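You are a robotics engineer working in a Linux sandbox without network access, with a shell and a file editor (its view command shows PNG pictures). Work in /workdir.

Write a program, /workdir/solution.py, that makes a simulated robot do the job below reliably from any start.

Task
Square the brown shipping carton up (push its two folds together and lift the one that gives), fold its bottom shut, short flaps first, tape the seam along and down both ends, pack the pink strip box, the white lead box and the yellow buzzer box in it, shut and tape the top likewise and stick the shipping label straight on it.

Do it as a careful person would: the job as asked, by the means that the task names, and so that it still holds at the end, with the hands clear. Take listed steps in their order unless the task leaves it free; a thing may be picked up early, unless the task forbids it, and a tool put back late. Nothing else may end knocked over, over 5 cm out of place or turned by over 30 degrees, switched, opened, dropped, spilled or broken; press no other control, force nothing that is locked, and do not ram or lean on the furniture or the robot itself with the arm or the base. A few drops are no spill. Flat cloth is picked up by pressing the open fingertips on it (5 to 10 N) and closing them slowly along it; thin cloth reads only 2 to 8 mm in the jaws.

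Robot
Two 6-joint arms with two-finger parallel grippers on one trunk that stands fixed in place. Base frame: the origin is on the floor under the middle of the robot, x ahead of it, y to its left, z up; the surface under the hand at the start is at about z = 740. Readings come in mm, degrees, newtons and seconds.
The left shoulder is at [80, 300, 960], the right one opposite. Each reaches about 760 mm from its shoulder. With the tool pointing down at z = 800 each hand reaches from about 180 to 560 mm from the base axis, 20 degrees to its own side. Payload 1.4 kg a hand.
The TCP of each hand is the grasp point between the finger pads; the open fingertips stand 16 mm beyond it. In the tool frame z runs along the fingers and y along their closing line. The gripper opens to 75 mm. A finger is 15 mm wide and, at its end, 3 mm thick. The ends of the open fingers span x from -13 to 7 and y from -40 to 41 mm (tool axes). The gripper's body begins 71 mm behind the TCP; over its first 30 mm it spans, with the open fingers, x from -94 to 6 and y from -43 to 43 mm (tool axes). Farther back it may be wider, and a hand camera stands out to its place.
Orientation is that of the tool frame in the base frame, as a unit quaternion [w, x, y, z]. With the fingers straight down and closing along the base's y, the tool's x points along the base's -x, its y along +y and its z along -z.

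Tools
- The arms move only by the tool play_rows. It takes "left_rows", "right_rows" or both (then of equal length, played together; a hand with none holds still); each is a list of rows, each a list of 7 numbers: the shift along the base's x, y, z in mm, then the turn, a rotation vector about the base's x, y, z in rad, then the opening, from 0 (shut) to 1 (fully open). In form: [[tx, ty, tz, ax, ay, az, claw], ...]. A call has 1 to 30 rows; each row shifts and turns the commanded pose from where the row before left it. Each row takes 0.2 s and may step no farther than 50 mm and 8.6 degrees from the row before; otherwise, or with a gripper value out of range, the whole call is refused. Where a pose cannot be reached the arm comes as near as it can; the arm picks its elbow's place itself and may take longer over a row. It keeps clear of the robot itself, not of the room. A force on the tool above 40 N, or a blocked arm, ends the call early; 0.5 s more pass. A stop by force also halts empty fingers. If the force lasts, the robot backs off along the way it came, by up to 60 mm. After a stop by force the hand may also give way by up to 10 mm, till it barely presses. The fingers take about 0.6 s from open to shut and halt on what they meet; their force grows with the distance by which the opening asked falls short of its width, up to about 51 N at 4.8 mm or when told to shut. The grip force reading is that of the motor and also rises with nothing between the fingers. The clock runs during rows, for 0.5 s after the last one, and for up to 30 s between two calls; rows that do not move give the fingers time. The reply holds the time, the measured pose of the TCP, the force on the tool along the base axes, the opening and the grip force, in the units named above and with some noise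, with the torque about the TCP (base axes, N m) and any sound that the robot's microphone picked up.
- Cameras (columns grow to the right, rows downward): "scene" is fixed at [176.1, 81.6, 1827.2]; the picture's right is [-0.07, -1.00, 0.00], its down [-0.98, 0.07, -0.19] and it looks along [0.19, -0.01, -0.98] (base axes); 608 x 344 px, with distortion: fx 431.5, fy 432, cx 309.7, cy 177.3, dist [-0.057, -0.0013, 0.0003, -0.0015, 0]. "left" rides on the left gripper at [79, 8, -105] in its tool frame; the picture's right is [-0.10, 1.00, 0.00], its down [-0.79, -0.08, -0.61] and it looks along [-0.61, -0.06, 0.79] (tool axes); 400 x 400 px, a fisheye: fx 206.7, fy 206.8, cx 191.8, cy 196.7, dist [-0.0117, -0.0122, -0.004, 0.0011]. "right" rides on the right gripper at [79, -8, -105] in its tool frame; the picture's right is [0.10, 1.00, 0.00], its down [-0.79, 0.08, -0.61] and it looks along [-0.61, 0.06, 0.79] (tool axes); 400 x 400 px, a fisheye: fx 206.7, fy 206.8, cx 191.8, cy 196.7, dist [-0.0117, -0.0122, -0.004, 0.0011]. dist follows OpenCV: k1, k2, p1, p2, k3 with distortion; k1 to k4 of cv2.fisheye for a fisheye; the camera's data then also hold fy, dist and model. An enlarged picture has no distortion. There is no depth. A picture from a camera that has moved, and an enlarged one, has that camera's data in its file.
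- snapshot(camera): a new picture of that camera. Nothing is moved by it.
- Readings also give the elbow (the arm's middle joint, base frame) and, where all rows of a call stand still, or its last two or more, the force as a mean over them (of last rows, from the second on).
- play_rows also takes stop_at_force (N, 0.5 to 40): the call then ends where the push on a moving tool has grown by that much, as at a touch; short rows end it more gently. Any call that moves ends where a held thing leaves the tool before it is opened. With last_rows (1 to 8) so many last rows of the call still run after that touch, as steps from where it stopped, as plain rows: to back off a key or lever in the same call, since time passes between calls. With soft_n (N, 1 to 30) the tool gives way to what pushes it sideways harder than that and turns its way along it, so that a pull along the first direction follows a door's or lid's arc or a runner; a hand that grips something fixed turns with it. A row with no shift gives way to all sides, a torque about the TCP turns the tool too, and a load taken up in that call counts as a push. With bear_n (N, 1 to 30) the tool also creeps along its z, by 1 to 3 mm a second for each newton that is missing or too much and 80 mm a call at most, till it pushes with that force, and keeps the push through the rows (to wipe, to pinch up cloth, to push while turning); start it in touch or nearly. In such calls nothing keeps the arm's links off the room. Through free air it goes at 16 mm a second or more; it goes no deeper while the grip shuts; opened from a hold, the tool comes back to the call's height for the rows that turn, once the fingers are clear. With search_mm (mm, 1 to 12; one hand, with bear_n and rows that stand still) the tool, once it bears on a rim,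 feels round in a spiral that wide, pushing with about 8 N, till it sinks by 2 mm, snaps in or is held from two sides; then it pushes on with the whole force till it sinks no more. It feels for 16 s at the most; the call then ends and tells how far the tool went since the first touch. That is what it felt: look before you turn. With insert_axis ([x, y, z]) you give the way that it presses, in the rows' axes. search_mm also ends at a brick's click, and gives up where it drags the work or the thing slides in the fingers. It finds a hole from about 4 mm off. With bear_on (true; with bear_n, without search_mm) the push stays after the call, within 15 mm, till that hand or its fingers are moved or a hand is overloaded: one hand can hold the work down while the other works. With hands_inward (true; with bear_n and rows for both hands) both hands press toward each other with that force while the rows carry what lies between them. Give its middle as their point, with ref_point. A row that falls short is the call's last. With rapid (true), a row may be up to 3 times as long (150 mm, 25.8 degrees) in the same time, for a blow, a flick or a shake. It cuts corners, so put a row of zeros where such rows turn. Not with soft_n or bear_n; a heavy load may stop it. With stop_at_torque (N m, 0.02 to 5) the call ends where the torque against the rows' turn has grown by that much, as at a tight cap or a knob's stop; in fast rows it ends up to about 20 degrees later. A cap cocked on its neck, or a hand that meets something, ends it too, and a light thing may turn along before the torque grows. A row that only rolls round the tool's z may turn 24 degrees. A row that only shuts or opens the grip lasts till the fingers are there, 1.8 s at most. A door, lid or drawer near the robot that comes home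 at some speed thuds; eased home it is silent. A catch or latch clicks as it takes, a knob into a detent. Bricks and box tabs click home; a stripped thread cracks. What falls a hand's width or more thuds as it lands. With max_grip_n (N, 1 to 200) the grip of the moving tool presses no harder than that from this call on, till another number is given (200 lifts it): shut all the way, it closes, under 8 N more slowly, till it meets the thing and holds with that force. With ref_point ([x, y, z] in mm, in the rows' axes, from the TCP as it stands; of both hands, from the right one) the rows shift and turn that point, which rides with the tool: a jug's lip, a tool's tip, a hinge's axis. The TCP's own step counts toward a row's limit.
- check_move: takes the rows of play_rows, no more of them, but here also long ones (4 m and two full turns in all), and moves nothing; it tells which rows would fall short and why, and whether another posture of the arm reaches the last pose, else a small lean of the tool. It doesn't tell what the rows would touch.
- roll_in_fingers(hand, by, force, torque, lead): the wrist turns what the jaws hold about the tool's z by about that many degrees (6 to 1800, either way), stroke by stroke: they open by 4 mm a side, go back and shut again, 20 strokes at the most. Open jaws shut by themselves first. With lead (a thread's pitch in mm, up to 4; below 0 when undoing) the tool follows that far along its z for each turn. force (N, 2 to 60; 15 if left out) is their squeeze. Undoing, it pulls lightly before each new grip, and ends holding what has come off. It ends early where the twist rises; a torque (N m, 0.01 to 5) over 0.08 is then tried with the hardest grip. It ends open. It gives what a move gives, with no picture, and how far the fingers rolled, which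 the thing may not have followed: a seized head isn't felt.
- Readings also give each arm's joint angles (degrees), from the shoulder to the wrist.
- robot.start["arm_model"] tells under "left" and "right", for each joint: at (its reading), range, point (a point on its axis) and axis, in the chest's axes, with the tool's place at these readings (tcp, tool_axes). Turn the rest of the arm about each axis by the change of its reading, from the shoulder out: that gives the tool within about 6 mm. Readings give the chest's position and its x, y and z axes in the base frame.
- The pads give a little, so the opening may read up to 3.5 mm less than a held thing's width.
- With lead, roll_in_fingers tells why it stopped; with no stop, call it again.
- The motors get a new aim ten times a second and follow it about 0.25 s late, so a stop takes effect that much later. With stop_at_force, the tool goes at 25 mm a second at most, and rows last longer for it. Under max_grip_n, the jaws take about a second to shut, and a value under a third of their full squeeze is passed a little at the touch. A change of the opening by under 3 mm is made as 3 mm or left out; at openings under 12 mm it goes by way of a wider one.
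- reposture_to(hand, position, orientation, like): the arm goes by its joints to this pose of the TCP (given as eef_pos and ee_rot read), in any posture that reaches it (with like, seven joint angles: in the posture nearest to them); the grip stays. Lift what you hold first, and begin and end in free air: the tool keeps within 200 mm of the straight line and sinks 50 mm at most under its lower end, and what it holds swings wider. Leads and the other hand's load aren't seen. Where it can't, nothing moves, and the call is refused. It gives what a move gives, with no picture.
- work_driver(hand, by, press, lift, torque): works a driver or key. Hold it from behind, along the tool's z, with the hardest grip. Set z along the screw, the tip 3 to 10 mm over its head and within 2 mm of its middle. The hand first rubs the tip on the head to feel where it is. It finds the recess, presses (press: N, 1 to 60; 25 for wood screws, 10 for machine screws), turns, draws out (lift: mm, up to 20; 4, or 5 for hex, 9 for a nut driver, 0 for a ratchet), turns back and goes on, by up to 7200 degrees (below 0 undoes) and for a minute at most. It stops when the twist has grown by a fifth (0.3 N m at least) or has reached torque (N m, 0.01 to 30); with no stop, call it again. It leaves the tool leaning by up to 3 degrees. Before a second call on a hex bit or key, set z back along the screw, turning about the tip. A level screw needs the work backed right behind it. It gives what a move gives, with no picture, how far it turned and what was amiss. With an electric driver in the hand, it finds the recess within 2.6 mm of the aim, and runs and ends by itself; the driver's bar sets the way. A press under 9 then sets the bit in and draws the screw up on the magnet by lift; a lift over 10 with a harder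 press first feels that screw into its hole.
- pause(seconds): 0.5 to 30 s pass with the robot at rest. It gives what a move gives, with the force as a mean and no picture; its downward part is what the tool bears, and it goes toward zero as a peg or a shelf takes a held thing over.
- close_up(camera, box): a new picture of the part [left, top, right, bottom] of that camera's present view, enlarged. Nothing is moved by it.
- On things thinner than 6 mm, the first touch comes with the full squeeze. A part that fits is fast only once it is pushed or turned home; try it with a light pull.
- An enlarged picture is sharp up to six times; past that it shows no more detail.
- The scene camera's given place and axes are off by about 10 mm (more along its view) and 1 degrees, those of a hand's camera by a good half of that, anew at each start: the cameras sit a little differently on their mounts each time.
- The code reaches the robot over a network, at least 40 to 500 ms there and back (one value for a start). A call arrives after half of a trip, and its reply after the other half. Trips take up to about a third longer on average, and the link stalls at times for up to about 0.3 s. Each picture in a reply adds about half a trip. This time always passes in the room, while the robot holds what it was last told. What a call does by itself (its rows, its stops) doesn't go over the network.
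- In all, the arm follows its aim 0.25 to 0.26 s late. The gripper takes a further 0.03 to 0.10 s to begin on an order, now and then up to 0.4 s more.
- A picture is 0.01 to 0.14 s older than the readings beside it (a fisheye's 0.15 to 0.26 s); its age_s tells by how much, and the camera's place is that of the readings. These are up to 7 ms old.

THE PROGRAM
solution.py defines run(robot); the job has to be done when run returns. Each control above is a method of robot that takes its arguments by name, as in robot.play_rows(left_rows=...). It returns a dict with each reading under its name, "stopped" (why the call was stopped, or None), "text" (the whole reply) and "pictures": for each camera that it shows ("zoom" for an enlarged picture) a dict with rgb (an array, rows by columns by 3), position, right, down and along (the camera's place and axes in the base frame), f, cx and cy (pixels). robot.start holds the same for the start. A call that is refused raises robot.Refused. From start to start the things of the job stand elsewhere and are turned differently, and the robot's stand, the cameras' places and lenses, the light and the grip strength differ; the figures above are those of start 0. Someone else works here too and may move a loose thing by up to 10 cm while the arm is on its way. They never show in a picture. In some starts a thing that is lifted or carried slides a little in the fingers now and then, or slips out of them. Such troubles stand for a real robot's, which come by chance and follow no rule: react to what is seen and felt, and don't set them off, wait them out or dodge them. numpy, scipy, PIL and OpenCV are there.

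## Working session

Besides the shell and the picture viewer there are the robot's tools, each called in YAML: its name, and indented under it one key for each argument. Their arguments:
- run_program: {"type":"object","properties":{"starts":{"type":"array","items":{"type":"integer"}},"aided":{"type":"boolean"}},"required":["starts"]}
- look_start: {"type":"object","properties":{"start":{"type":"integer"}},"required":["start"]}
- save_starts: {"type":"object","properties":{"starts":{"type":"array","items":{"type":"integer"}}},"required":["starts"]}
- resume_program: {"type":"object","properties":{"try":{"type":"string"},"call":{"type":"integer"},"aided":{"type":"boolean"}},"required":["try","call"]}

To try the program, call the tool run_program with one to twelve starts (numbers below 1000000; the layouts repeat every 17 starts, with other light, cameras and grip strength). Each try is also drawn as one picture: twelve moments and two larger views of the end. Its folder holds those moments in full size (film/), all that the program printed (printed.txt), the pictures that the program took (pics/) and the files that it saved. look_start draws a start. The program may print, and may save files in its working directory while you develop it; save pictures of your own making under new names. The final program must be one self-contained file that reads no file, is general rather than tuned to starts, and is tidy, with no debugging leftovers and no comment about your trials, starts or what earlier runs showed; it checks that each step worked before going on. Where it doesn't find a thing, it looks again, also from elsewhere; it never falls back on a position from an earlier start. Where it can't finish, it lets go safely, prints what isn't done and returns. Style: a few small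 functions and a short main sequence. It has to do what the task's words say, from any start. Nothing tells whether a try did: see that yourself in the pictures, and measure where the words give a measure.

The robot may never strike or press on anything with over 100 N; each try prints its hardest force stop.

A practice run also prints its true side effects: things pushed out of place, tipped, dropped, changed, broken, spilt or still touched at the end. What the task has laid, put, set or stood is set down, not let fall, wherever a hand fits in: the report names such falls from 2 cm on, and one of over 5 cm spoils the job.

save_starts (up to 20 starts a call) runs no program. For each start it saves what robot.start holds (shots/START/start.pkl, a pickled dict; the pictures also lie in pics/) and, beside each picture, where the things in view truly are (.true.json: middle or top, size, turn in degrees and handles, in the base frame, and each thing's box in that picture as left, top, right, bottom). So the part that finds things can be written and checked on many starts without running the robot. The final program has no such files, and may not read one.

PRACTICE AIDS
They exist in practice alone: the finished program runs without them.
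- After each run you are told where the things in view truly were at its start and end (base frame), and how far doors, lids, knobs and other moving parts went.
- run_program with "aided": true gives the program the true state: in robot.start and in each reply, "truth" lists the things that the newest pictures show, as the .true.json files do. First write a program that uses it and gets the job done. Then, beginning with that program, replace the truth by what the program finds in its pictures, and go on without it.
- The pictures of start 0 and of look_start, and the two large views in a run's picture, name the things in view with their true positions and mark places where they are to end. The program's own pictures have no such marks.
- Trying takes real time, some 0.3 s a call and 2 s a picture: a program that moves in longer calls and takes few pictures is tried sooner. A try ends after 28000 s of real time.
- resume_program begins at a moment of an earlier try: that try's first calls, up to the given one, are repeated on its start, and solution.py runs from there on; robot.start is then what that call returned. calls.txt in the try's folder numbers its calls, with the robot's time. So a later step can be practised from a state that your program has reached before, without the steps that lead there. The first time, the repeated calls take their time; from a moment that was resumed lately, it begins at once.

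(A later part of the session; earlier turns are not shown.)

View /workdir/pics/m.png

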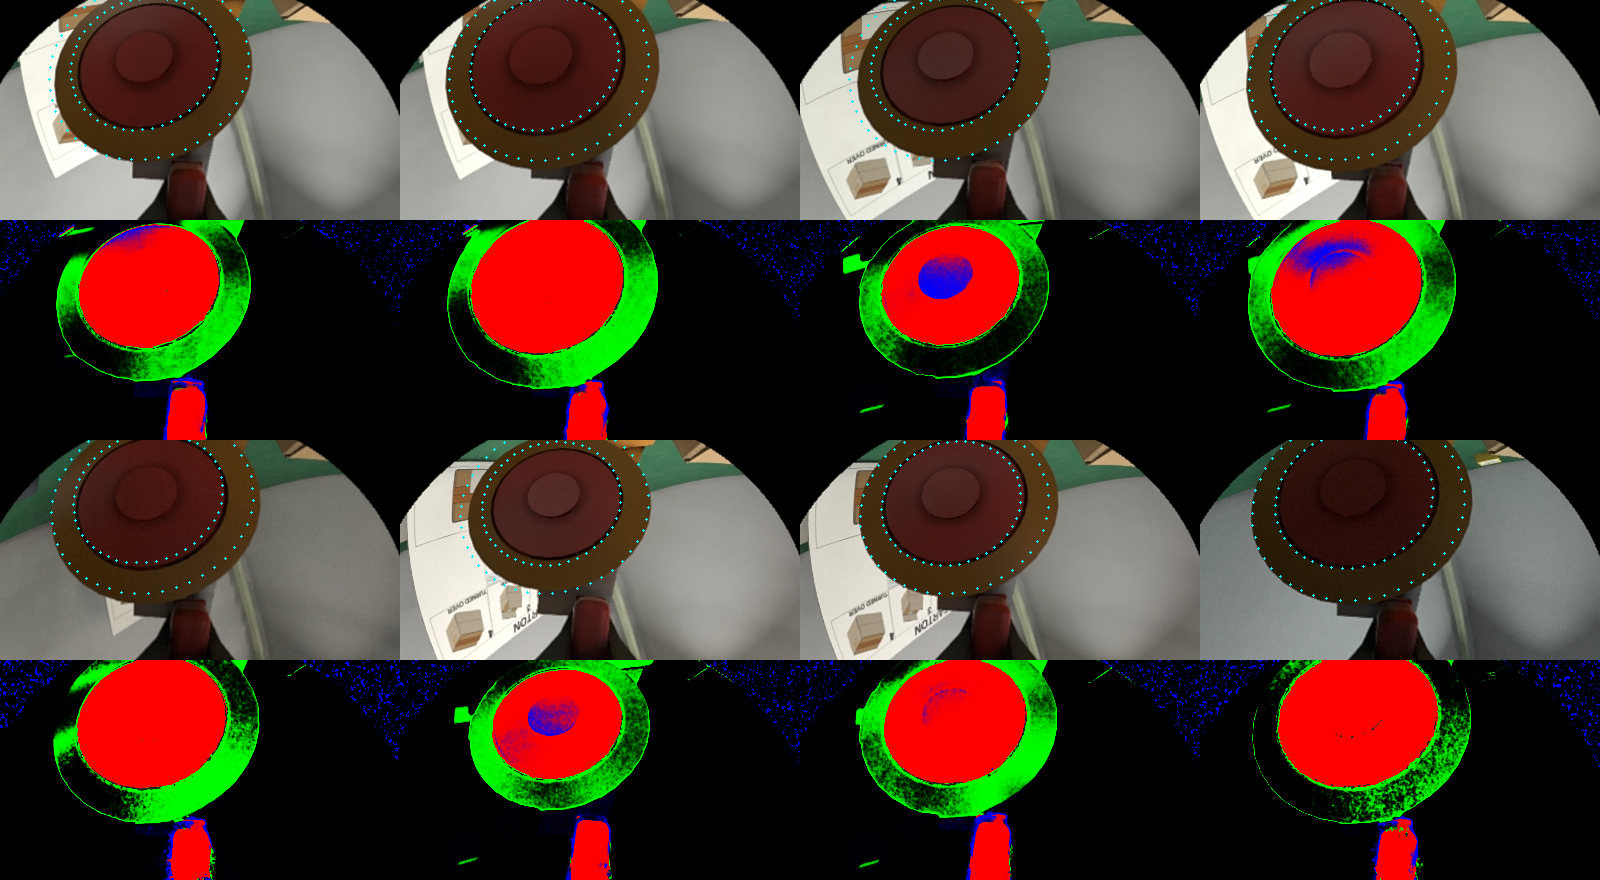

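```bash
cd /workdir && wc -l fin/*.py && cat fin/job.py
```

```text
   108 fin/cal.py
    46 fin/cam.py
    76 fin/carton.py
   117 fin/dev.py
   351 fin/fold.py
   217 fin/handle.py
   123 fin/hands.py
   314 fin/job.py
   136 fin/kin.py
    49 fin/mask.py
    71 fin/plan.py
   265 fin/rig.py
   130 fin/see.py
   127 fin/things.py
   115 fin/track.py
   238 fin/world.py
    22 fin/x1.py
    18 fin/x2.py
  2523 total
from fold import *

TAPE_RUN = {'up': [(126, -52, 25), (126, -34, 25), (126, -16, 25)],
            'over': [(132, -4, 25), (132, 22, 24), (112, 26, 23), (96, 24, 22), (94, 20, 22)],
            'first half': [(92, 14, 22), (65, 14, 21), (35, 14, 20), (5, 14, 18)],
            'second half': [(-25, 14, 6), (-60, 14, -10), (-92, 14, -25)],
            'edge': [(-104, 14, -30)],
            'round': [(-120, 22, -38), (-138, 16, -48), (-138, -16, -55), (-134, -22, -55)],
            'down': [(-126, -22, -55), (-126, -40, -55), (-126, -56, -55)],
            'cut': [(-132, -58, -28)],
            'away': [(-160, -72, -25)]}
TIPPING = [(0, 882), (15, 898), (30, 903), (45, 898), (60, 880), (72, 855), (80, 835), (82, 819)]
LABEL_ASIDE = -29


def taping_poses(S):
    run = [TAPE_RUN[part][-1] for part in ('second half', 'down', 'away')] + [TAPE_RUN['round'][2], (140, -52, 25)]
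    return {'right': [gun_at(S, *step) @ GRIP_TO_TAPE for step in run],
            'left': [end_tool(S, 'left', (80, 0, 3), 34), side_tool(S, (-15, 100, 25)), side_tool(S, (0, 55, 25))]}


def gun_room(S, blocks):
    """How far the running gun and its hand keep from the room, the robot and the arm that holds the carton."""
    start, end = gun_at(S, 150, -52, 25), [gun_at(S, *step) for step in TAPE_RUN['edge'] + TAPE_RUN['round'] + TAPE_RUN['down'][2:]]
    guns, holder = np.vstack([gun_bulk(G) for G in end]), whole_arm('left', side_tool(S, (0, 55, 0)), 0)
    fingers = np.vstack([balls('right', joints_for('right', G @ GRIP_TO_TAPE)[0], 22)[:12] for G in end])
    return min(clearance(gun_bulk(start), blocks[1:]), clearance(guns, blocks[1:], holder) + 12, clearance(fingers, [], holder) - 45)


def run_gun(rig, S, part, pressing=NONE, speed=35):
    """Run the roller along a part of the seam with a force given in the carton's axes; gives S shifted to where the roller felt it."""
    arm, force = rig.arms['right'], S[:3, :3] @ pressing
    way = units(force)
    for step in TAPE_RUN[part]:
        rig.firm({'right': [gun_at(S, *step) @ arm.hold]}, {'right': force}, {'right': way}, speed=speed, spin=14 if part == 'cut' else 25)
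        S = shifted(S, way * np.clip(0.7 * way @ (apply(arm.at(), arm.point) - apply(arm.aim, arm.point)), -2, 4))
    gunlog(rig, S, part)  #D
    return S


def hold_shut(rig):
    """Hold the long flaps down with the left hand and bring the gun before the carton's right end."""
    S = reach(rig, lambda S: {'left': end_tool(S, 'left', (80, 0, 68), 34)}, 1, 'near', 'far')
    check(long_flaps_beyond(rig, 30), 'a long flap stands up')
    rig.move({'left': end_tool(S, 'left', (80, 0, 20), 34)}, push={'left': -6 * Z}, speed=40)
    rig.move({'left': end_tool(S, 'left', (80, 0, 3), 34)}, {'left': 40 / 75}, {'left': -14 * Z}, speed=30)
    note_carton(rig, rig.carton.changed(near=90, far=90))
    S = reach(rig, lambda S: {'right': gun_at(S, 160, -30, 25) @ rig.arms['right'].hold}, None, 'near', 'far')
    check(long_flaps_beyond(rig, 72), 'the long flaps are not held shut')
    return S


def lay_tape(rig, S):
    """Tape up the right end, along the seam and down the left end, and cut; the left hand makes way and holds the carton."""
    left = rig.arms['left']
    gunlog(rig, S, 'ready')  #D
    rig.move({'right': gun_at(S, 140, -52, 25) @ rig.arms['right'].hold})
    rig.settle('right')
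    run_gun(rig, S, 'up', -5 * X, 25)
    run_gun(rig, S, 'over')
    felt = run_gun(rig, S, 'first half', -6 * Z)
    rig.move({'left': [shifted(left.aim, 25 * Z), shifted(left.aim, 35 * Z + 70 * S[:3, 1]), side_tool(S, (-50, 135, 25))]}, {'left': 0}, {'left': NONE})
    felt = run_gun(rig, felt, 'second half', -6 * Z)
    rig.move({'left': [side_tool(S, (-15, 100, 25)), side_tool(S, (0, 55, 25))]})
    rig.move({'left': side_tool(S, (0, 55, 0))}, push={'left': -12 * Z}, speed=40)
    run_gun(rig, felt, 'edge', -6 * Z)
    run_gun(rig, felt, 'round')
    felt = run_gun(rig, felt, 'down', 5 * X, 25)
    run_gun(rig, felt, 'cut', 3 * X)
    rig.relax('right')
    run_gun(rig, felt, 'away', speed=30)
    rig.relax('right')
    rig.move({'left': [side_tool(S, (0, 60, 30)), side_tool(S, (-30, 130, 30))]}, push={'left': NONE})


def look_at_seam(rig):
    """Pictures of the seam and of both its ends."""
    S = rig.carton.S
    for hand in SIDE:
        bring_camera(rig, hand, apply(S, (-SIDE[hand] * 114, 0, -10)), S[:3, :3] @ unit((-SIDE[hand], 0, 0.6)))
    views = glance(rig, S[:3, 3])
    keep('seam', views, S=S, angles=rig.carton.angles)  #D
    return views


def tape_seam(rig):
    """Tape the seam that is uppermost, along it and down both ends."""
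    fold_long_flaps(rig)
    usual = Carton(seam_frame(390, -80, rig.carton.S[2, 3], 45), **rig.carton.angles)
    slide_carton(rig, *site(rig, usual, taping_poses, (0, -4, 4, -8, 8, -12, 12), gun_room))
    go_to_posture(rig, 'left')
    take_gun(rig)
    lift(rig, 'right', by=90 * Z)
    lay_tape(rig, hold_shut(rig))
    go_to_posture(rig, 'left')
    lift(rig, 'right', by=150 * Z)
    rig.travel('right', shifted(rig.things['gun'] @ rig.arms['right'].hold, 70 * Z))
    put(rig, 'gun', rig.things['gun'])
    see_carton(rig)
    views = look_at_seam(rig)
    S = see_carton(rig, 'near', 'far')
    check(long_flaps_beyond(rig, 70), 'the tape does not hold the seam')
    note_carton(rig, rig.carton.changed(near=90, far=90))
    log('    bare', bare_lengths(views, S))  #D
    check(max(bare_lengths(views, S)) < 14, 'the tape does not cover the seam and both its ends')


def tipping_poses(S):
    frames = [pose((*S[:2, 3], z), S[:3, :3] @ turn(X, -angle)) for angle, z in TIPPING[::2] + TIPPING[-1:]]
    return {hand: [clamp_tool(frames[0], hand, 30)] + [clamp_tool(K, hand) for K in frames] + [clamp_tool(frames[-1], hand, 25)] for hand in SIDE}


def tip_over(rig):
    """Tip the carton on its side between both hands."""
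    goal, will_do = site(rig, Carton(seam_frame(415, 0, BOTTOM_UP), **rig.carton.angles), tipping_poses)
    slide_carton(rig, goal, will_do)

    def clamps(K, out=0):
        return {hand: clamp_tool(K, hand, out) for hand in SIDE}
    K = reach(rig, lambda S: clamps(shifted(S, -51.5 * Z), 30), 0.73) @ pose(-51.5 * Z)
    rig.move(clamps(K, 12))
    rig.settle(*SIDE)
    rig.move(clamps(K), push={hand: SIDE[hand] * 10 * K[:3, 0] for hand in SIDE}, speed=30)
    note_carton(rig, Carton(pose((*goal[:2, 3], TABLE + 79), goal[:3, :3] @ turn(X, -90)) @ pose(50.5 * Z), **rig.carton.angles).turned_over())
    way = [pose((*G[:2, 3], z), G[:3, :3] @ turn(X, -angle)) for angle, z in TIPPING for G in [blend(K, goal, angle / 82)]]
    rig.move({hand: [clamps(G)[hand] for G in way] for hand in SIDE}, speed=60)
    status(rig, 'tipped')  #D
    rig.move({hand: [clamps(way[-1], 12)[hand], shifted(clamps(way[-1], 25)[hand], 20 * Z)] for hand in SIDE}, push=dict.fromkeys(SIDE, NONE), speed=60)
    see_carton(rig)
    lift(rig, *SIDE, by=70 * Z)
    go_to_posture(rig, 'right')


def packing_tool(S, name, height=0):
    """The hand with a box at this height over its place in the carton; it leans, as it is wider than the box."""
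    (along, lean), off, tilt = BOX_PLACES[name]
    aside = np.sign(lean) * np.interp(height, (48, 130), (16, 6))
    T = S @ pose((along, aside, BOXES[name][2] / 2 - 92 + height), turn(Z, 180)) @ box_grip(BOXES[name], off, tilt)
    T = about(T[:3, 3], S[:3, 1], np.interp(height, (85, 130), (tilt, min(tilt, 0))) - tilt) @ T
    T = about(T[:3, 3], S[:3, 0], np.interp(height, (130, 220), (0, 25))) @ T
    return about(T[:3, 3] + 72 * Z, S[:3, 0], lean * np.interp(height, (48, 130), (1, 0))) @ T


def packing_poses(S):
    return {'left': [short_tool(S, 'left', 0)] + [packing_tool(S, name, height) for name in BOXES for height in (130, 220)], 'right': [short_tool(S, 'right', 0)]}


def packing_site(rig):
    return site(rig, Carton(seam_frame(385, 45, UPRIGHT), other=90), packing_poses)


def turn_over(rig):
    """Tip the carton on its side, then stand it on its bottom by a top flap."""
    if not rig.carton.angles['other']:
        tip_over(rig)
    if rig.carton.lies():
        stand_up(rig, packing_site(rig)[0], -5)
        rig.move({'left': rig.arms['left'].aim}, {'left': 0.7}, {'left': NONE}, rest=2)
        lift(rig, 'left', by=-55 * rig.arms['left'].aim[:3, 2])
        see_carton(rig, *FLAPS)


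def lower_box(rig, name):
    """Lower the held box to the carton's floor; tells whether it got there."""
    left = rig.arms['left']
    S = reach(rig, lambda S: {'left': packing_tool(S, name, 220)}, None)
    rig.move({'left': packing_tool(S, name, 175)}, speed=70)
    for height in (130, 85, 48, 22, -2):
        rig.move({'left': packing_tool(S, name, height)}, speed=70 if height > 30 else 35)
        rig.settle('left', tries=2 if height > 0 else 0)
        status(rig, 'down %d' % height, ['left'])  #D
        if left.at()[2, 3] > left.aim[2, 3] + 13:
            rig.move({'left': [packing_tool(S, name, back) for back in (48, 85, 130, 175, 220) if back > height]})
            return False
    release(rig, name)
    rig.move({'left': [packing_tool(S, name, height) for height in (35, 85, 130, 175, 200)]})
    return True


def lies_packed(rig, name):
    """Whether the left camera sees a box at its place in the carton."""
    along, lean = BOX_PLACES[name][0]
    top = see_carton(rig) @ pose((along, 36 * np.sign(lean), BOXES[name][2] - 96))
    share = covered([rig.look('left')], {'grey': 1, 'pink': 1, 'lemon': 1}, top, BOXES[name])
    log('    packed %.2f' % share)  #D
    return share > 0.25


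def fetch_box(rig, name):
    clear_site(rig)
    return pick(rig, name, packing_grip(rig, name, rig.things[name])[0])


def pack(rig):
    """Set the three boxes down side by side in the carton."""
    for name in [name for name in BOX_PLACES if name in rig.things]:
        if (np.abs(apply(inv(rig.carton.S), rig.things[name][:3, 3])[:2]) > (110, 75)).any():
            check(any(fetch_box(rig, name) for _ in range(4)), 'the %s box could not be picked up' % name)
            check(any(lower_box(rig, name) for _ in range(3)), 'the %s box does not go into the carton' % name)
            check(lies_packed(rig, name), 'the %s box is not in the carton' % name)
            boxlog(rig)  #D
        del rig.things[name]
        rig.blocks.pop(name, None)


def label_tool(S, grip, back, height):
    return S @ pose((-back, LABEL_ASIDE, height + 2), turn(Z, 180)) @ grip


def label_pull(F, azimuth, pitch):
    """The hand before the label's free end, on it, and peeling it off the feeder."""
    grip = F @ label_grip(azimuth, pitch)
    return [F @ label_grip(azimuth, pitch, -30), grip, shifted(grip, -25 * F[:3, 0] + 20 * Z), shifted(F @ label_grip(azimuth, pitch - 8), -40 * F[:3, 0] + 120 * Z)]


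def take_label(rig):
    """Slide the carton to where it can be labelled, and pull the label off the feeder."""
    ways = itertools.product(range(-40, 41, 10), (30, 22, 38, 46))
    way, value = choose(ways, lambda w: 0.1 * abs(w[0]) + 0.2 * abs(w[1] - 30), lambda w: ease(rig, 'right', label_pull(rig.things['label'], *w), solid(rig, 'label'), 40))
    log('label grip', way, value)  #D
    grip = label_grip(0.82 * way[0], way[1] + 2)
    usual = Carton(seam_frame(400, 20, UPRIGHT, 0), **rig.carton.angles)
    slide_carton(rig, *site(rig, usual, lambda S: {'right': [label_tool(S, grip, 23, 110), label_tool(S, grip, 0, 6), label_tool(S, grip, -50, 22)]}, range(-30, 31, 10)))
    go_to_posture(rig, 'left')
    F = reach_thing(rig, 'right', 'label', label_grip(*way, -30), 40 / 75)
    check(F is not None, 'the label feeder has moved')
    rig.move({'right': F @ label_grip(*way)}, speed=40)
    rig.settle('right')
    rig.grip({'right': 0})
    rig.move({'right': label_pull(F, *way)[2:]}, speed=50)
    labellog(rig, 'up')  #D
    check(covered([rig.look('right')], {'white': 1}, F, LABEL) < 0.25, 'the label has stayed on its feeder')
    del rig.things['label']
    rig.arms['right'].carry('label', grip, [(*apply(grip, (-3, 0, z)), 42) for z in (40, 90)])


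def dab(rig, S, along, across=0):
    """Press the left fingertips on a spot of the label."""
    def spot(height):
        return aimed(apply(S, (along, LABEL_ASIDE + across, height + 5)), -68, 48)
    rig.travel('left', spot(22), 0)
    rig.move({'left': spot(0)}, push={'left': -7 * Z}, speed=15)
    status(rig, 'dab', ['left'])  #D


def lay_label(rig):
    """Lay the label on the top, along the seam; the left hand tacks it while the right one lets go."""
    right = rig.arms['right']
    grip = right.hold
    S = reach(rig, lambda S: {'right': label_tool(S, grip, 23, 112)}, None)
    labellog(rig, 'over')  #D
    for back, height in ((23, 85), (15, 60), (5, 35), (0, 15), (0, 6)):
        rig.move({'right': label_tool(S, grip, back, height)}, speed=40)
        rig.settle('right')
    dab(rig, S, -40)
    rig.move({'right': label_tool(S, grip, 0, 11)}, {'right': 14 / 75})
    rig.move({'right': shifted(label_tool(S, grip, 0, 22), -47 * unit(right.aim[:3, 2] * (1, 1, 0)))}, speed=30)
    right.carry(None)
    go_to_posture(rig, 'right')
    lift(rig, 'left', by=22 * Z)


def stick_label(rig):
    """Stick the label on, press it down all over and see that it sits straight."""
    if 'label' in rig.things:
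        take_label(rig)
    if rig.arms['right'].load:
        lay_label(rig)
    for spot in ((0, 0), (42, 0), (42, 22), (0, 22), (-42, 22), (-42, -22), (0, -22), (42, -22)):
        dab(rig, rig.carton.S, *spot)
        lift(rig, 'left', by=22 * Z)
    labellog(rig, 'end')  #D
    label = label_on(look_at_seam(rig), see_carton(rig))
    log('    label at', label is not None and (label[:2, 3], azimuth_of(label[:3, 0])))  #D
    check(label is not None and abs(label[1, 0]) < np.sin(np.radians(9)), 'the label does not sit straight on the top')


def withdraw(rig):
    for hand in SIDE:
        go_to_posture(rig, hand)


def attempt(rig, step, tries=4):
    """Do a step; after a mishap let go, look again and take the step up from where things stand."""
    for k in range(tries):
        try:
            if k and rig.carton is not None:
                find_carton(rig)
                for name in list(rig.things):
                    locate(rig, name)
            return step(rig)
        except (Failed, ValueError, IndexError, rig.robot.Refused) as mishap:
            log('MISHAP', mishap, 'call', DEV['n'], '' if isinstance(mishap, Failed) else 'CRASH ' + traceback.format_exc()[-700:])  #D
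            let_go(rig)
            if k == tries - 1:
                raise Failed(mishap)


STEPS = [(survey, 'finding the things'), (erect, 'squaring the carton up'),
         (fold_bottom_short_flaps, "folding the bottom's short flaps"), (fold_long_flaps, "folding the bottom's long flaps"),
         (tape_seam, 'taping the bottom'), (turn_over, 'turning the carton over'), (pack, 'packing the boxes'),
         (fold_top_short_flaps, "folding the top's short flaps"), (fold_long_flaps, "folding the top's long flaps"),
         (tape_seam, 'taping the top'), (put_gun_back, 'putting the tape gun back'), (stick_label, 'sticking the label on'),
         (withdraw, 'drawing the hands back')]


def run(robot):
    rig = Rig(robot)
    for k, (step, _) in enumerate(STEPS):
        try:
            attempt(rig, step)
        except Failed as mishap:
            print('Stopped, as %s. Not done: %s.' % (mishap, ', '.join(aim for _, aim in STEPS[k:])))
            return
```

```bash
cd /workdir && cat fin/handle.py && cat fin/see.py
```

```text
from world import *

GUN_BALLS = vec((-135, -17, 0, 22), (-95, -17, 0, 22), (-50, -17, 0, 25), (36, 8, 0, 58), (100, -30, 0, 30), (138, -48, 0, 28))
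BOX_PLACES = {'white': ((-52, 14), 34, 10), 'yellow': ((61, 14), -26, -18), 'pink': ((0, -12), 0, -2)}
Handling = namedtuple('Handling', 'hand width claw squeeze hover height load')
HANDLING = {'gun': Handling('right', 22, 0.75, 200, 80, 30, (GUN_BALLS, 4.7, (20, -5, 0), ROLLER)),
            **{name: Handling('left', size[1] - 1, 1, 25, 60, 52, ([(x * (size[0] / 2 - 25), 0, 0, 30) for x in (-1, 0, 1)], 1.5)) for name, size in BOXES.items()}}


def grip_ease(rig, name, T, grip, *ignored):
    """How easily the hand takes a thing at T with this grip."""
    how = HANDLING[name]
    return ease(rig, how.hand, [shifted(T @ grip, z * Z) for z in (0, how.hover)], solid(rig, name, *ignored), 75 * how.claw)


def pick(rig, name, grip):
    """Lift a thing off the table; tells whether the hand has it."""
    how = HANDLING[name]
    arm, T = rig.arms[how.hand], reach_thing(rig, how.hand, name, shifted(grip, how.hover * Z), how.claw)
    if T is None:
        return False
    for height in (30, 0):
        rig.move({how.hand: shifted(T @ grip, height * Z)}, speed=60)
        rig.settle(how.hand)
    if arrived(rig, how.hand):
        rig.grip({how.hand: 0}, max_grip_n=how.squeeze)
    status(rig, 'grip', [how.hand])  #D
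    if abs(arm.width - how.width) > 5:
        rig.grip({how.hand: how.claw}, max_grip_n=200)
        lift(rig, how.hand, by=how.hover * Z)
        return False
    arm.carry(name, grip, *how.load)
    arm.least_width = how.width - 12
    del rig.blocks[name]
    lift(rig, how.hand, by=how.height * Z)
    return True


def release(rig, name):
    """Take the weight off the hand and open it just enough."""
    how = HANDLING[name]
    arm = rig.arms[how.hand]
    arm.carry(None)
    rig.move({how.hand: shifted(arm.at(), Z)})
    rig.grip({how.hand: how.claw if name == 'gun' else (how.width + 14) / 75}, max_grip_n=200)


def put(rig, name, T):
    """Set a held thing down on the table."""
    how = HANDLING[name]
    goal = T @ rig.arms[how.hand].hold
    rig.travel(how.hand, shifted(goal, how.height * Z), speed=120)
    rig.move({how.hand: shifted(goal, 15 * Z)}, speed=70)
    rig.settle(how.hand)
    rig.move({how.hand: shifted(goal, -4 * Z)}, speed=30)
    release(rig, name)
    remember(rig, name, T)
    lift(rig, how.hand, by=how.hover * Z)
    locate(rig, name)


def let_go(rig):
    """Put back what the hands carry, open them and draw them back."""
    for hand, arm in rig.arms.items():
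        if arm.load in HANDLING and arm.width < arm.least_width:
            T = arm.at() @ inv(arm.hold)
            remember(rig, arm.load, pose((*T[:2, 3], rig.things[arm.load][2, 3]), turn(Z, azimuth_of(T[:3, 0]))))
            arm.carry(None)
        arm.least_width, arm.trim = 0.0, np.zeros(6)
    for hand, arm in sorted(rig.arms.items(), key=lambda item: item[1].load is not None):
        with suppress(Failed):
            rig.move({hand: arm.at()}, push={hand: NONE})
            if arm.load is None:
                rig.grip({hand: max(arm.claw, 0.25)}, max_grip_n=200)
            lift(rig, hand, by=40 * Z - 50 * arm.aim[:3, 2])
        with suppress(Failed):
            if arm.load in HANDLING:
                put(rig, arm.load, rig.things[arm.load])
            if arm.load is None:
                arm.carry(None)
                go_to_posture(rig, hand)


def packing_grip(rig, name, B):
    """The grip on a box at B with which it goes into the carton, and how easily the hand takes it."""
    grips = [pose(R=turn(Z, a)) @ box_grip(BOXES[name], *BOX_PLACES[name][1:]) for a in (0, 180)]
    return max(((grip, grip_ease(rig, name, B, grip)) for grip in grips), key=lambda g: g[1])


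def out_of_the_way(name, B):
    corners = apply(B, CUBE * BOXES[name] / 2)
    return corners[:, 1].min() > 280 or corners[:, 0].min() > 570 and corners[:, 1].min() > 100


def parking(rig, name, tried):
    """A grip on a box, not yet tried, and a free place on the left, out of the carton's way, from which the box can be packed."""
    size, B = BOXES[name], rig.things[name]
    others = [rig.blocks[other] for other in (*BOXES, 'carton') if other != name and other in rig.blocks]

    def grip_for(flip, off, tilt, side):
        grip = box_grip(size, off, tilt)
        return pose(R=turn(Z, flip)) @ about(grip[:3, 3], X, side) @ grip

    def spot_worth(spot):
        P = pose((*spot[:2], B[2, 3]), turn(Z, spot[2]))
        rim = apply(P, block(size))
        if not out_of_the_way(name, P) or rim[:, 0].min() < rig.edge + 10 or clearance(np.c_[rim, np.full(len(rim), 22)], others) < 0:
            return -99
        return min(packing_grip(rig, name, P)[1], grip_ease(rig, name, P, grip))
    grips = [g for g in itertools.product((0, 180), (0, -20, 20), range(-60, 41, 10), (0, -12, 12)) if g[2] + abs(g[3]) < 45 and (name, g[0], g[2]) not in tried]
    way, value = choose(grips, lambda g: 0.04 * abs(g[1]) + 0.06 * abs(g[2]) + 0.3 * abs(g[3]), lambda g: grip_ease(rig, name, B, grip_for(*g)))
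    log('parking', name, way, '%.0f' % value)  #D
    if value > 0:
        grip = grip_for(*way)
        spots = itertools.product(range(240, 641, 20), range(310, 511, 15), range(0, 360, 20))
        spot, room = choose(spots, lambda s: 0.01 * np.hypot(s[0] - B[0, 3], s[1] - 400) + 0.5 * abs(np.sin(np.radians(s[2]))), spot_worth)
        log('     to', spot, '%.0f' % room)  #D
        if room > 0:
            tried.add((name, way[0], way[2]))
            return grip, pose((*spot[:2], B[2, 3]), turn(Z, spot[2]))


def drag_box(rig, name):
    """Press on a box that the jaws cannot get round and draw it toward the open table."""
    size, B = BOXES[name], rig.things[name]
    by = 75 * unit(vec(430, 300, B[2, 3]) - B[:3, 3])

    def press(way):
        return aimed(apply(B, (size / 2 - (14, 12, 0)) * (*way[:2], 1)), *way[2:])
    ways = itertools.product((0, -1, 1), (0, -1, 1), range(0, 360, 45), (10, 30, 50), (0, -60, 60))
    way, value = choose(ways, lambda w: abs(w[0]) + abs(w[1]) + 0.05 * w[3], lambda w: ease(rig, 'left', [shifted(press(w), b) for b in (45 * Z, 8 * Z, by + 8 * Z)], solid(rig, name), 0))
    log('drag', name, way, '%.0f' % value)  #D
    check(value > -4, 'the %s box is out of reach' % name)
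    rig.travel('left', shifted(press(way), 45 * Z), 0)
    rig.move({'left': shifted(press(way), 10 * Z)})
    rig.settle('left')
    rig.move({'left': press(way)}, push={'left': -4 * Z}, speed=15)
    rig.firm({'left': [shifted(press(way), s * by) for s in (0.3, 0.6, 1)]}, {'left': 2 * unit(by) - 4 * Z}, {'left': Z}, speed=50)
    lift(rig, 'left', by=70 * Z)
    remember(rig, name, shifted(B, by))
    for other in BOXES.keys() & rig.things.keys():
        locate(rig, other)


def clear_site(rig):
    """Move the boxes that are in the carton's way, or that cannot be packed from where they are."""
    tried = set()
    for _ in range(12):
        awkward = [name for name, B in rig.things.items() if name in BOXES and (not out_of_the_way(name, B) or packing_grip(rig, name, B)[1] < 3)]
        if not awkward:
            return
        plans = ((name, parking(rig, name, tried)) for name in sorted(awkward, key=lambda name: -rig.things[name][1, 3]))
        name, plan = next(((name, plan) for name, plan in plans if plan), (awkward[0], None))
        if plan is None:
            drag_box(rig, name)
        elif pick(rig, name, plan[0]):
            put(rig, name, plan[1])
    raise Failed('the boxes could not be moved aside')


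def gun_bulk(G):
    return np.c_[apply(G, GUN_BALLS[:, :3]), GUN_BALLS[:, 3]]


def turning_grip(rig, *places):
    """The grip by which the gun is best moved between these places."""
    grips = {tilt: tool((-58, -17, -6), slanted(0, tilt), x=-X, point=NONE) for tilt in range(-5, 51, 5)}
    tilt, value = choose(grips, lambda tilt: 0.1 * abs(tilt - 25), lambda tilt: min(grip_ease(rig, 'gun', G, grips[tilt], 'carton') for G in places))
    log('turning grip', tilt, '%.0f' % value)  #D
    return grips[tilt]


def shift_gun(rig, goal, grip):
    """Set the gun, which lies on its side, down elsewhere."""
    if pick(rig, 'gun', grip):
        G = rig.things['gun']
        rig.gun_home = G if rig.gun_home is None else rig.gun_home
        rig.move({'right': [shifted(blend(G, goal, s) @ grip, 30 * Z) for s in (0.25, 0.5, 0.75, 1)]})
        put(rig, 'gun', goal)


def gun_stand(rig, turning):
    """A place near the gun from which the hand can take it the way that taping needs; None if its present place will do."""
    home, blocks = rig.things['gun'], solid(rig, 'gun', 'carton')

    def worth(change, grips=(turning, GRIP_TO_TAPE)):
        G = slid(home, change)
        parts = gun_bulk(G)
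        fits = min(-315 - (parts[:, 1] + parts[:, 3]).max(), parts[3, 0] - rig.edge - 70, parts[2, 0] - rig.edge, parts[:, 1].min() - rig.wall + 1270) + 10
        fits = min(fits, clearance(parts, blocks[1:]) - 5, *(clearance(gun_bulk(blend(home, G, s)), blocks[1:]) - min(5, clearance(gun_bulk(home), blocks[1:])) + 10 for s in (0.2, 0.4, 0.7)))
        return fits if fits < 0 else min(fits, *(grip_ease(rig, 'gun', G, grip, 'carton') for grip in grips))
    here = worth((0, 0, 0), [GRIP_TO_TAPE])
    if here < 3:
        change, value = choose(itertools.product(range(-220, 81, 20), range(-140, 161, 20), range(-20, 91, 10)), lambda c: 0.02 * np.linalg.norm(c), worth)
        log('gun stand', change, '%.0f -> %.0f' % (here, value))  #D
        return slid(home, change) if value > here + 8 else None


def take_gun(rig):
    """Pick the gun up the way that taping needs, after turning it on the table if need be."""
    for _ in range(7):
        turning = turning_grip(rig, rig.things['gun'])
        stand = gun_stand(rig, turning)
        if stand is not None:
            shift_gun(rig, stand, turning)
        elif pick(rig, 'gun', GRIP_TO_TAPE):
            rig.gun_home = rig.things['gun'] if rig.gun_home is None else rig.gun_home
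            return
    raise Failed('the tape gun could not be picked up')


def put_gun_back(rig):
    for _ in range(5):
        if rig.gun_home is None or (gap(rig.things['gun'], rig.gun_home) < vec(20, 10)).all():
            return
        shift_gun(rig, rig.gun_home, turning_grip(rig, rig.gun_home, rig.things['gun']))
    raise Failed('the tape gun is not back in its place')
from mask import *

HUES = {'green': (-52, -33), 'card': (19, -35), 'grey': (-2, -8), 'pink': (36, -2), 'yellow': (14, -105), 'red': (90, -17), 'tape': (42, -75)}
CUBE_RIM = np.array([p for p in itertools.product((-1, -0.33, 0.33, 1), repeat=3) if (np.abs(p) == 1).sum() > 1])


def colours(view):
    """For each known colour, how likely each pixel shows it; the table's green sets the white balance."""
    if not hasattr(view, 'colours'):
        logs = 100 * np.log(cv2.GaussianBlur(view.rgb.astype(np.float32), (0, 0), 0.6) + 2)
        hue = logs[..., ::2] - logs[..., 1:2]
        green = hue[np.linalg.norm(hue - HUES['green'], axis=2) < 25]
        if len(green) > 2000:
            hue -= (np.median(green, 0) - HUES['green']).clip(-12, 12)
        like = np.array([np.exp(-((hue - np.float32(h)) ** 2).sum(2).clip(0, 9000) / 250) for h in HUES.values()])
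        view.colours, view.free = dict(zip(HUES, like / like.sum(0))), open_part(view).astype(np.float32)
        view.colours['lemon'] = ((-hue[..., 1] - 1.3 * np.abs(hue[..., 0]) - 18) / 25).clip(0, 1)
        view.colours['rose'] = ((hue[..., 0] + 0.8 * (hue[..., 1] + 8).clip(None, 0) - 6) / 20).clip(0, 1)
        view.colours['white'] = view.colours['grey'] * ((logs[..., 1] - (np.median(logs[..., 1][view.free > 0]) + 15)) / 20).clip(0, 1)
    return view.colours


def evidence(view, weights):
    """A picture that speaks for (above 0) or against a thing, from weights of colours."""
    return sum(w * colours(view)[name] for name, w in weights.items()) * view.free


def scale_at(view, points):
    """Pixels to a millimetre at these places."""
    return view.f[0] / np.linalg.norm(points - view.T[:3, 3], axis=-1)


def trust(view, points):
    return 0.25 if view.camera == 'scene' else np.minimum(1.0, scale_at(view, points) / 0.8) ** 3


def overhead(views, weights, grid):
    """The mean evidence of the views on a level grid; 0 where none of them sees it."""
    total, share = 0, 0.01
    for view in views:
        weight = trust(view, grid) * units(view.T[:3, 3] - grid)[..., 2].clip(0) ** 2
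        total = total + weight * resample(view, evidence(view, weights), grid)
        share = share + weight * resample(view, view.free, grid)
    return (total / share).astype(np.float32)


def best_place(grid, layers, yaws):
    """The pose on a grid where patterns (functions of the thing's x and y) fit their pictures best, and the score."""
    step, best = np.linalg.norm(grid[0, 1] - grid[0, 0]), (-np.inf, None)
    for yaw in yaws:
        score = 0
        for picture, pattern, reach in layers:
            spots = lattice(np.eye(4), [step * np.ceil(reach / step)] * 2, step) @ turn(Z, yaw)
            score = score + cv2.filter2D(picture, -1, pattern(spots[..., 0], spots[..., 1]).astype(np.float32), borderType=cv2.BORDER_CONSTANT)
        peak = np.unravel_index(score.argmax(), score.shape)
        best = max(best, (score[peak], pose(grid[peak], turn(Z, yaw))), key=lambda b: b[0])
    return best[1], best[0]


def oblong(size, rim=0.0, at=(0, 0)):
    """Pattern that takes the mean within an oblong, less the mean of a rim round it."""
    def pattern(x, y):
        out = np.maximum(np.abs(x - at[0]) - size[0] / 2, np.abs(y - at[1]) - size[1] / 2)
        inside, around = out < 0, (out >= 0) & (out < rim)
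        return inside / inside.sum() - around / max(1, around.sum())
    return pattern


def block(size, at=(0, 0, 0)):
    """Points along the edges of a block."""
    return CUBE_RIM * size / 2 + at


def tiles(size, counts):
    """A block cut into smaller ones, whose edges stay nearly straight in a fisheye."""
    return np.array([(CUBE / 2 + np.r_[k] + 0.5) * size / counts - size / 2 for k in np.ndindex(*counts)])


def silhouette(view, parts):
    """The window of the picture that holds these convex parts, and their mask in it."""
    px = view.project(parts)
    seen = np.isfinite(px).all(-1)
    if seen.sum() < 3:
        return np.s_[:0, :0], np.zeros((0, 0), np.uint8)
    size = view.rgb.shape[1::-1]
    low, high = px[seen].min(0).clip(0, size).astype(int), (px[seen].max(0) + 2).clip(0, size).astype(int)
    mask = np.zeros((high - low)[::-1], np.uint8)
    for part, ok in zip(px, seen) if mask.size else ():
        if ok.sum() > 2:
            cv2.fillConvexPoly(mask, cv2.convexHull(((part[ok] - low).clip(-2000, 2000) * 16).astype(np.int32)), 1, shift=4)
    return np.s_[low[1]:high[1], low[0]:high[0]], mask


def outline_score(views, weights, near, others):
    """A function that tells how much evidence (in square mm) the silhouette of convex parts covers, besides that of other things."""
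    proofs = [(view, evidence(view, weights) * (1 - painted(view, others)) * np.float32(trust(view, near) / scale_at(view, near) ** 2)) for view in views]

    def score(parts):
        shapes = [silhouette(view, parts) for view, _ in proofs]
        return sum(float((proof[window] * mask).sum()) for (_, proof), (window, mask) in zip(proofs, shapes))
    return score


def climb(score, steps, rounds=2):
    """The changes, from zero, at which a score is greatest."""
    x = np.zeros(len(steps))
    for k in range(rounds):
        simplex = np.vstack([x, x + np.eye(len(x)) * (-0.4) ** k])
        x = minimize(lambda x: -score(x * steps), x, method='Nelder-Mead', options={'initial_simplex': simplex, 'xatol': 0.03, 'fatol': np.inf, 'maxfev': 60 * len(x)}).x
    return x * steps


def slid(T, x):
    """A pose shifted by x[0], x[1] and turned by x[2] on the table."""
    return pose(T[:3, 3] + (x[0], x[1], 0), turn(Z, x[2]) @ T[:3, :3])


def best_views(views, point, count=6):
    def worth(view):
        colours(view)
        return trust(view, point) * resample(view, view.free, lattice(pose(point), (50, 50), 25)).mean() ** 2 * unit(view.T[:3, 3] - point)[2]
    return [view for view in sorted(views, key=worth, reverse=True)[:count] if worth(view) > 0]


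def fit_outline(views, T, parts, weights, steps=(10, 10, 6), others=()):
    """Slide and turn a thing of convex parts a little, till its silhouette fits the pictures; a fourth step also frees its height."""
    def moved(x):
        return shifted(slid(T, x), x[3:].sum() * Z)
    score = outline_score(best_views(views, T[:3, 3]), weights, T[:3, 3], others)
    return moved(climb(lambda x: score(apply(moved(x), parts)) - 3 * x[3:] @ x[3:] - 50 * max(0, np.hypot(*x[:2]) - 20) ** 2, vec(*steps)))
```

```bash
cd /workdir && cat fin/things.py; cat /tmp/g2.py; cat /tmp/s2.py
```

```text
from see import *

BOXES = {'yellow': vec(80, 54, 34), 'pink': vec(115, 52, 36), 'white': vec(105, 55, 38)}
LABEL, LABEL_HEIGHT = vec(114, 76, 0), 75
FLAT = vec(374, 255, 10)
SOLID = {'grey': 1, 'pink': 1, 'lemon': 1, 'green': -1, 'card': -0.4}
BOX_LABEL = {'grey': 1.5, 'lemon': -2, 'pink': -2, 'tape': -2, 'red': -2}
BOX_HUES = {'pink': {'rose': 5, 'lemon': -4, 'red': -5}, 'yellow': {'lemon': 4, 'rose': -4}, 'white': {'white': 1.2, 'rose': -5, 'lemon': -4, 'card': -1}}
CARD = {'card': 1, 'tape': 0.6, 'green': -1, 'grey': -0.5, 'pink': -0.2, 'yellow': -0.5, 'red': -0.5}
ROLL = {'red': 1, 'tape': 1, 'pink': 0.5, 'green': -1, 'grey': -0.6, 'card': -0.3}
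RED = {'red': 1, 'pink': 0.3, 'tape': -1, 'green': -1, 'grey': -0.6, 'card': -1, 'yellow': -1}
PAPER = {'white': 2, 'grey': -1, 'green': -1, 'card': -1}
GUN_PARTS = np.array([[(36 + 35 * np.cos(a), 10.5 + 35 * np.sin(a), 24) for a in np.arange(32) * np.pi / 16], block(vec(126, 17.5, 26), (-86, -17, 0))])


def area(height, near, edge, reach=170, step=4.0):
    """A level grid round a pose, or over the whole table, which begins at x = edge."""
    if near is None:
        return lattice(pose((edge + 340, -70, TABLE + height)), (380, 720), step)
    return lattice(pose((*near[:2, 3], TABLE + height)), (reach, reach), step)


def find_table(views):
    """The x of the table's near edge and the y of its left edge."""
    grid = lattice(pose((450, 0, TABLE)), (450, 950), 5)
    green = cv2.morphologyEx((overhead(views, {'green': 1}, grid) > 0.5).astype(np.uint8), cv2.MORPH_OPEN, np.ones((7, 7)))
    spots = grid[green > 0]
    return np.percentile(spots[np.abs(spots[:, 1]) < 300, 0], 0.5), np.percentile(spots[spots[:, 0] < 550, 1], 99.5)


def find_leaflet(marks):
    """The block behind the leaflet's printed face."""
    spots = marks[(marks[:, 2] > TABLE + 90) & (marks[:, 2] < TABLE + 290) & (marks[:, 0] > 480)]
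    for most in (60, 25, 10, 5):
        plane = np.linalg.lstsq(np.c_[spots[:, 1:] - (0, TABLE), np.ones(len(spots))], spots[:, 0], rcond=None)[0]
        spots = spots[np.abs(np.c_[spots[:, 1:] - (0, TABLE), np.ones(len(spots))] @ plane - spots[:, 0]) < most]
    y = np.percentile(spots[:, 1], (1, 99)).mean()
    foot = pose((plane[2] + plane[0] * y, y, TABLE), turn(Z, -np.degrees(np.arctan(plane[0]))) @ turn(Y, np.degrees(np.arctan(plane[1]))))
    return foot @ pose((100, 0, 130)), vec(100, 235, 180)


def find_box(rig, views, near, name):
    size, grid = BOXES[name], area(BOXES[name][2], near, rig.edge)
    taken = np.any([(np.abs(apply(inv(T), grid)) - half < 12).all(-1) for other, (T, half) in rig.blocks.items() if other not in (name, 'carton')], 0)
    layers = [(overhead(views, SOLID, grid), oblong(size, 16), 85), (overhead(views, BOX_HUES[name], grid), oblong(size + 8), 75),
              (overhead(views, BOX_LABEL, grid), oblong(size - 24), 60), (np.float32(-3 * taken), oblong((9, 9)), 4)]
    T, score = best_place(grid, layers, range(0, 180, 12))
    log('   ', name, 'score %.2f' % score)  #D
    if score > 2.9:
        others = [apply(B, CUBE * BOXES[other] / 2) for other, B in rig.things.items() if other in BOXES.keys() - {name}]
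        return fit_outline(views, shifted(T, -size[2] / 2 * Z), [block(size)], {**SOLID, 'grey': 1 if name == 'white' else 0}, others=others)


def find_flat(rig, views, near):
    """The flat carton's middle, with x from its short panel to its printed one."""
    grid = area(FLAT[2], near, rig.edge - 60, 330)
    T, score = best_place(grid, [(overhead(views, CARD, grid), oblong(FLAT, 20), 250)], range(0, 180, 6))
    log('    flat score %.2f' % score)  #D
    if score > 0.8:
        T = fit_outline(views, shifted(T, -FLAT[2] / 2 * Z), tiles(FLAT, (7, 5, 1)), CARD)
        if near is not None:
            return slid(T, (0, 0, 180 * (T[:3, 0] @ near[:3, 0] < 0)))
        ink = 0
        for view in best_views(views, T[:3, 3], 10):
            strip = lattice(shifted(T, 7 * Z), (150, 28), 1.5)
            dark = cv2.morphologyEx(resample(view, view.rgb[..., 1], strip), cv2.MORPH_BLACKHAT, np.ones((9, 9)))
            seen = cv2.erode(resample(view, view.free * (colours(view)['card'] > 0.3), strip), np.ones((5, 5)))
            ink += seen[:, -60:].mean() * seen[:, :60].mean() * ((dark * seen)[:, -60:].mean() - (dark * seen)[:, :60].mean())
        log('    ink %.1f' % ink)  #D
        return slid(T, (0, 0, 180 * (ink < 0)))


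def find_gun(rig, views, near):
    grid = area(45, near, rig.edge - 60, 260)
    layers = [(overhead(views, ROLL, grid), oblong((96, 96), 18, (36, 8)), 130), (overhead(views, {'red': 1}, grid), oblong((120, 28), 0, (-90, -17)), 160)]
    T, score = best_place(grid, layers, range(0, 360, 8))
    log('    gun score %.2f' % score)  #D
    if score > 1.0:
        return fit_outline(views, shifted(T, -16 * Z), GUN_PARTS, RED)


def covered(views, weights, T, size):
    """How much of a level oblong shows these colours."""
    return overhead(views, weights, lattice(T, size[:2] / 2 - 6, 4)).mean()


def tape_contrast(view, F, half):
    """Along a face of the carton, how much more orange its middle is than its sides; nan where it is not seen."""
    colours(view)
    grid = lattice(F, (half, 48), 4)
    seen = resample(view, view.free, grid) * (units(view.T[:3, 3] - grid) @ F[:3, 2] > 0.15)
    logs = 100 * np.log(resample(view, cv2.GaussianBlur(view.rgb.astype(np.float32), (0, 0), 1), grid) + 2)
    hue = logs[..., 0] - logs[..., 2]
    return np.where(seen.min(0) > 0.9, np.median(hue[9:16], 0) - np.median(np.r_[hue[:4], hue[-4:]], 0), np.nan)


def bare_lengths(views, S):
    """The millimetres without tape down the left end, along the seam and down the right end of the opening S."""
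    faces = [(S @ pose((-114, 0, -20), turn(Y, -90)), 14), (S @ pose(3 * Z), 102), (S @ pose((114, 0, -20), turn(Y, 90)), 14)]
    lengths = []
    for F, half in faces:
        contrast = np.abs([tape_contrast(view, F, half) for view in views])
        near = np.isfinite(contrast[[view.camera != 'scene' for view in views]]).any(0)
        lengths.append(4 * (near & ~(contrast > 11).any(0)).sum())
    return lengths


def label_on(views, S):
    """The label's pose in the frame S of the carton's top, or None."""
    grid = lattice(pose(S[:3, 3] + 3 * Z), (190, 190), 3)
    top = (np.abs(apply(inv(S), grid)[..., :2]) < (125, 90)).all(-1)
    T, score = best_place(grid, [(overhead(views, {'white': 1}, grid) * top, oblong(LABEL, 12), 85)], range(0, 180, 3))
    log('    label on top %.2f' % score)  #D
    return inv(S) @ T if score > 0.3 else None


def find_label(rig, views, near):
    """The label's middle, with x from its free end into the feeder."""
    grid = area(LABEL_HEIGHT, near, rig.edge)
    feeder = overhead(views, {'grey': 2, 'white': -2}, grid)
    T, score = best_place(grid, [(overhead(views, PAPER, grid), oblong(LABEL, 14), 85), (feeder, oblong((118, 118), 0, (25, 0)), 110)], range(0, 360, 8))
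    log('    label score %.2f' % score)  #D
    if score > 1.5:
        return fit_outline(views, T, [block(LABEL)], PAPER, (10, 10, 6, 4))


FINDERS = {'flat': find_flat, 'gun': find_gun, 'label': find_label, **{name: partial(find_box, name=name) for name in BOXES}}
import os,sys,glob
os.environ['MODS']='kin cam plan rig mask cal see things carton hands track world handle fold job'; exec(open('/workdir/L.py').read())
np.set_printoptions(precision=1,suppress=True,linewidth=200)
def disc(r,z): return np.array([(36+r*np.cos(a),10.5+r*np.sin(a),z) for a in np.arange(48)*np.pi/24])
ims=[]
for run,ns in (('127_start72',(35,51,94,107)),('127_start80',(85,)),('127_start69',(70,87)),('126_start63',(0,))):
    for n in ns:
        if not n: n=int(os.path.basename(sorted(glob.glob('runs/'+run+'/looks/*gun_held*'))[0])[:3])
        s=look(run,n); v=s['views'][0]; arm=v.arms['right']; G=arm.at()@inv(arm.hold); arm.held=[]
        im=v.rgb.copy(); c=colours(v)
        for r in (35,49):
            for p in v.project(apply(G,disc(r,24))):
                if np.isfinite(p).all(): cv2.circle(im,tuple(p.astype(int)),1,(0,255,255),-1)
        ims.append(np.vstack([im[:220],(255*np.dstack([c['red'],c['tape'],c['pink']])).astype(np.uint8)[:220]]))
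cv2.imwrite('pics/m.png',np.vstack([np.hstack(ims[:4]),np.hstack(ims[4:])])[...,::-1])
import glob,re,sys
for d in sorted(glob.glob('runs/12[0-9]_start*')):
    try: L=open(d+'/log.txt').read()
    except: continue
    for m in re.finditer(r'ready roller.*?away roller[^\n]*\n(.*?)(?=\n== |ready roller|\Z)',L,re.S):
        s=m[0]; g=re.findall(r'grip off (\[.*?\])',s)
        res='nohold' if 'does not hold' in s else 'nocover' if 'does not cover' in s else 'ok' if 'bare' in s else '?'
        print(d[5:],int(d.split('start')[1])%17,'snap' if 'snap' in s else '----',res,g[0] if g else '',re.findall(r'up roller (\[.*?\])',s)[0],re.findall(r'cut roller (\[.*?\])',s))
```

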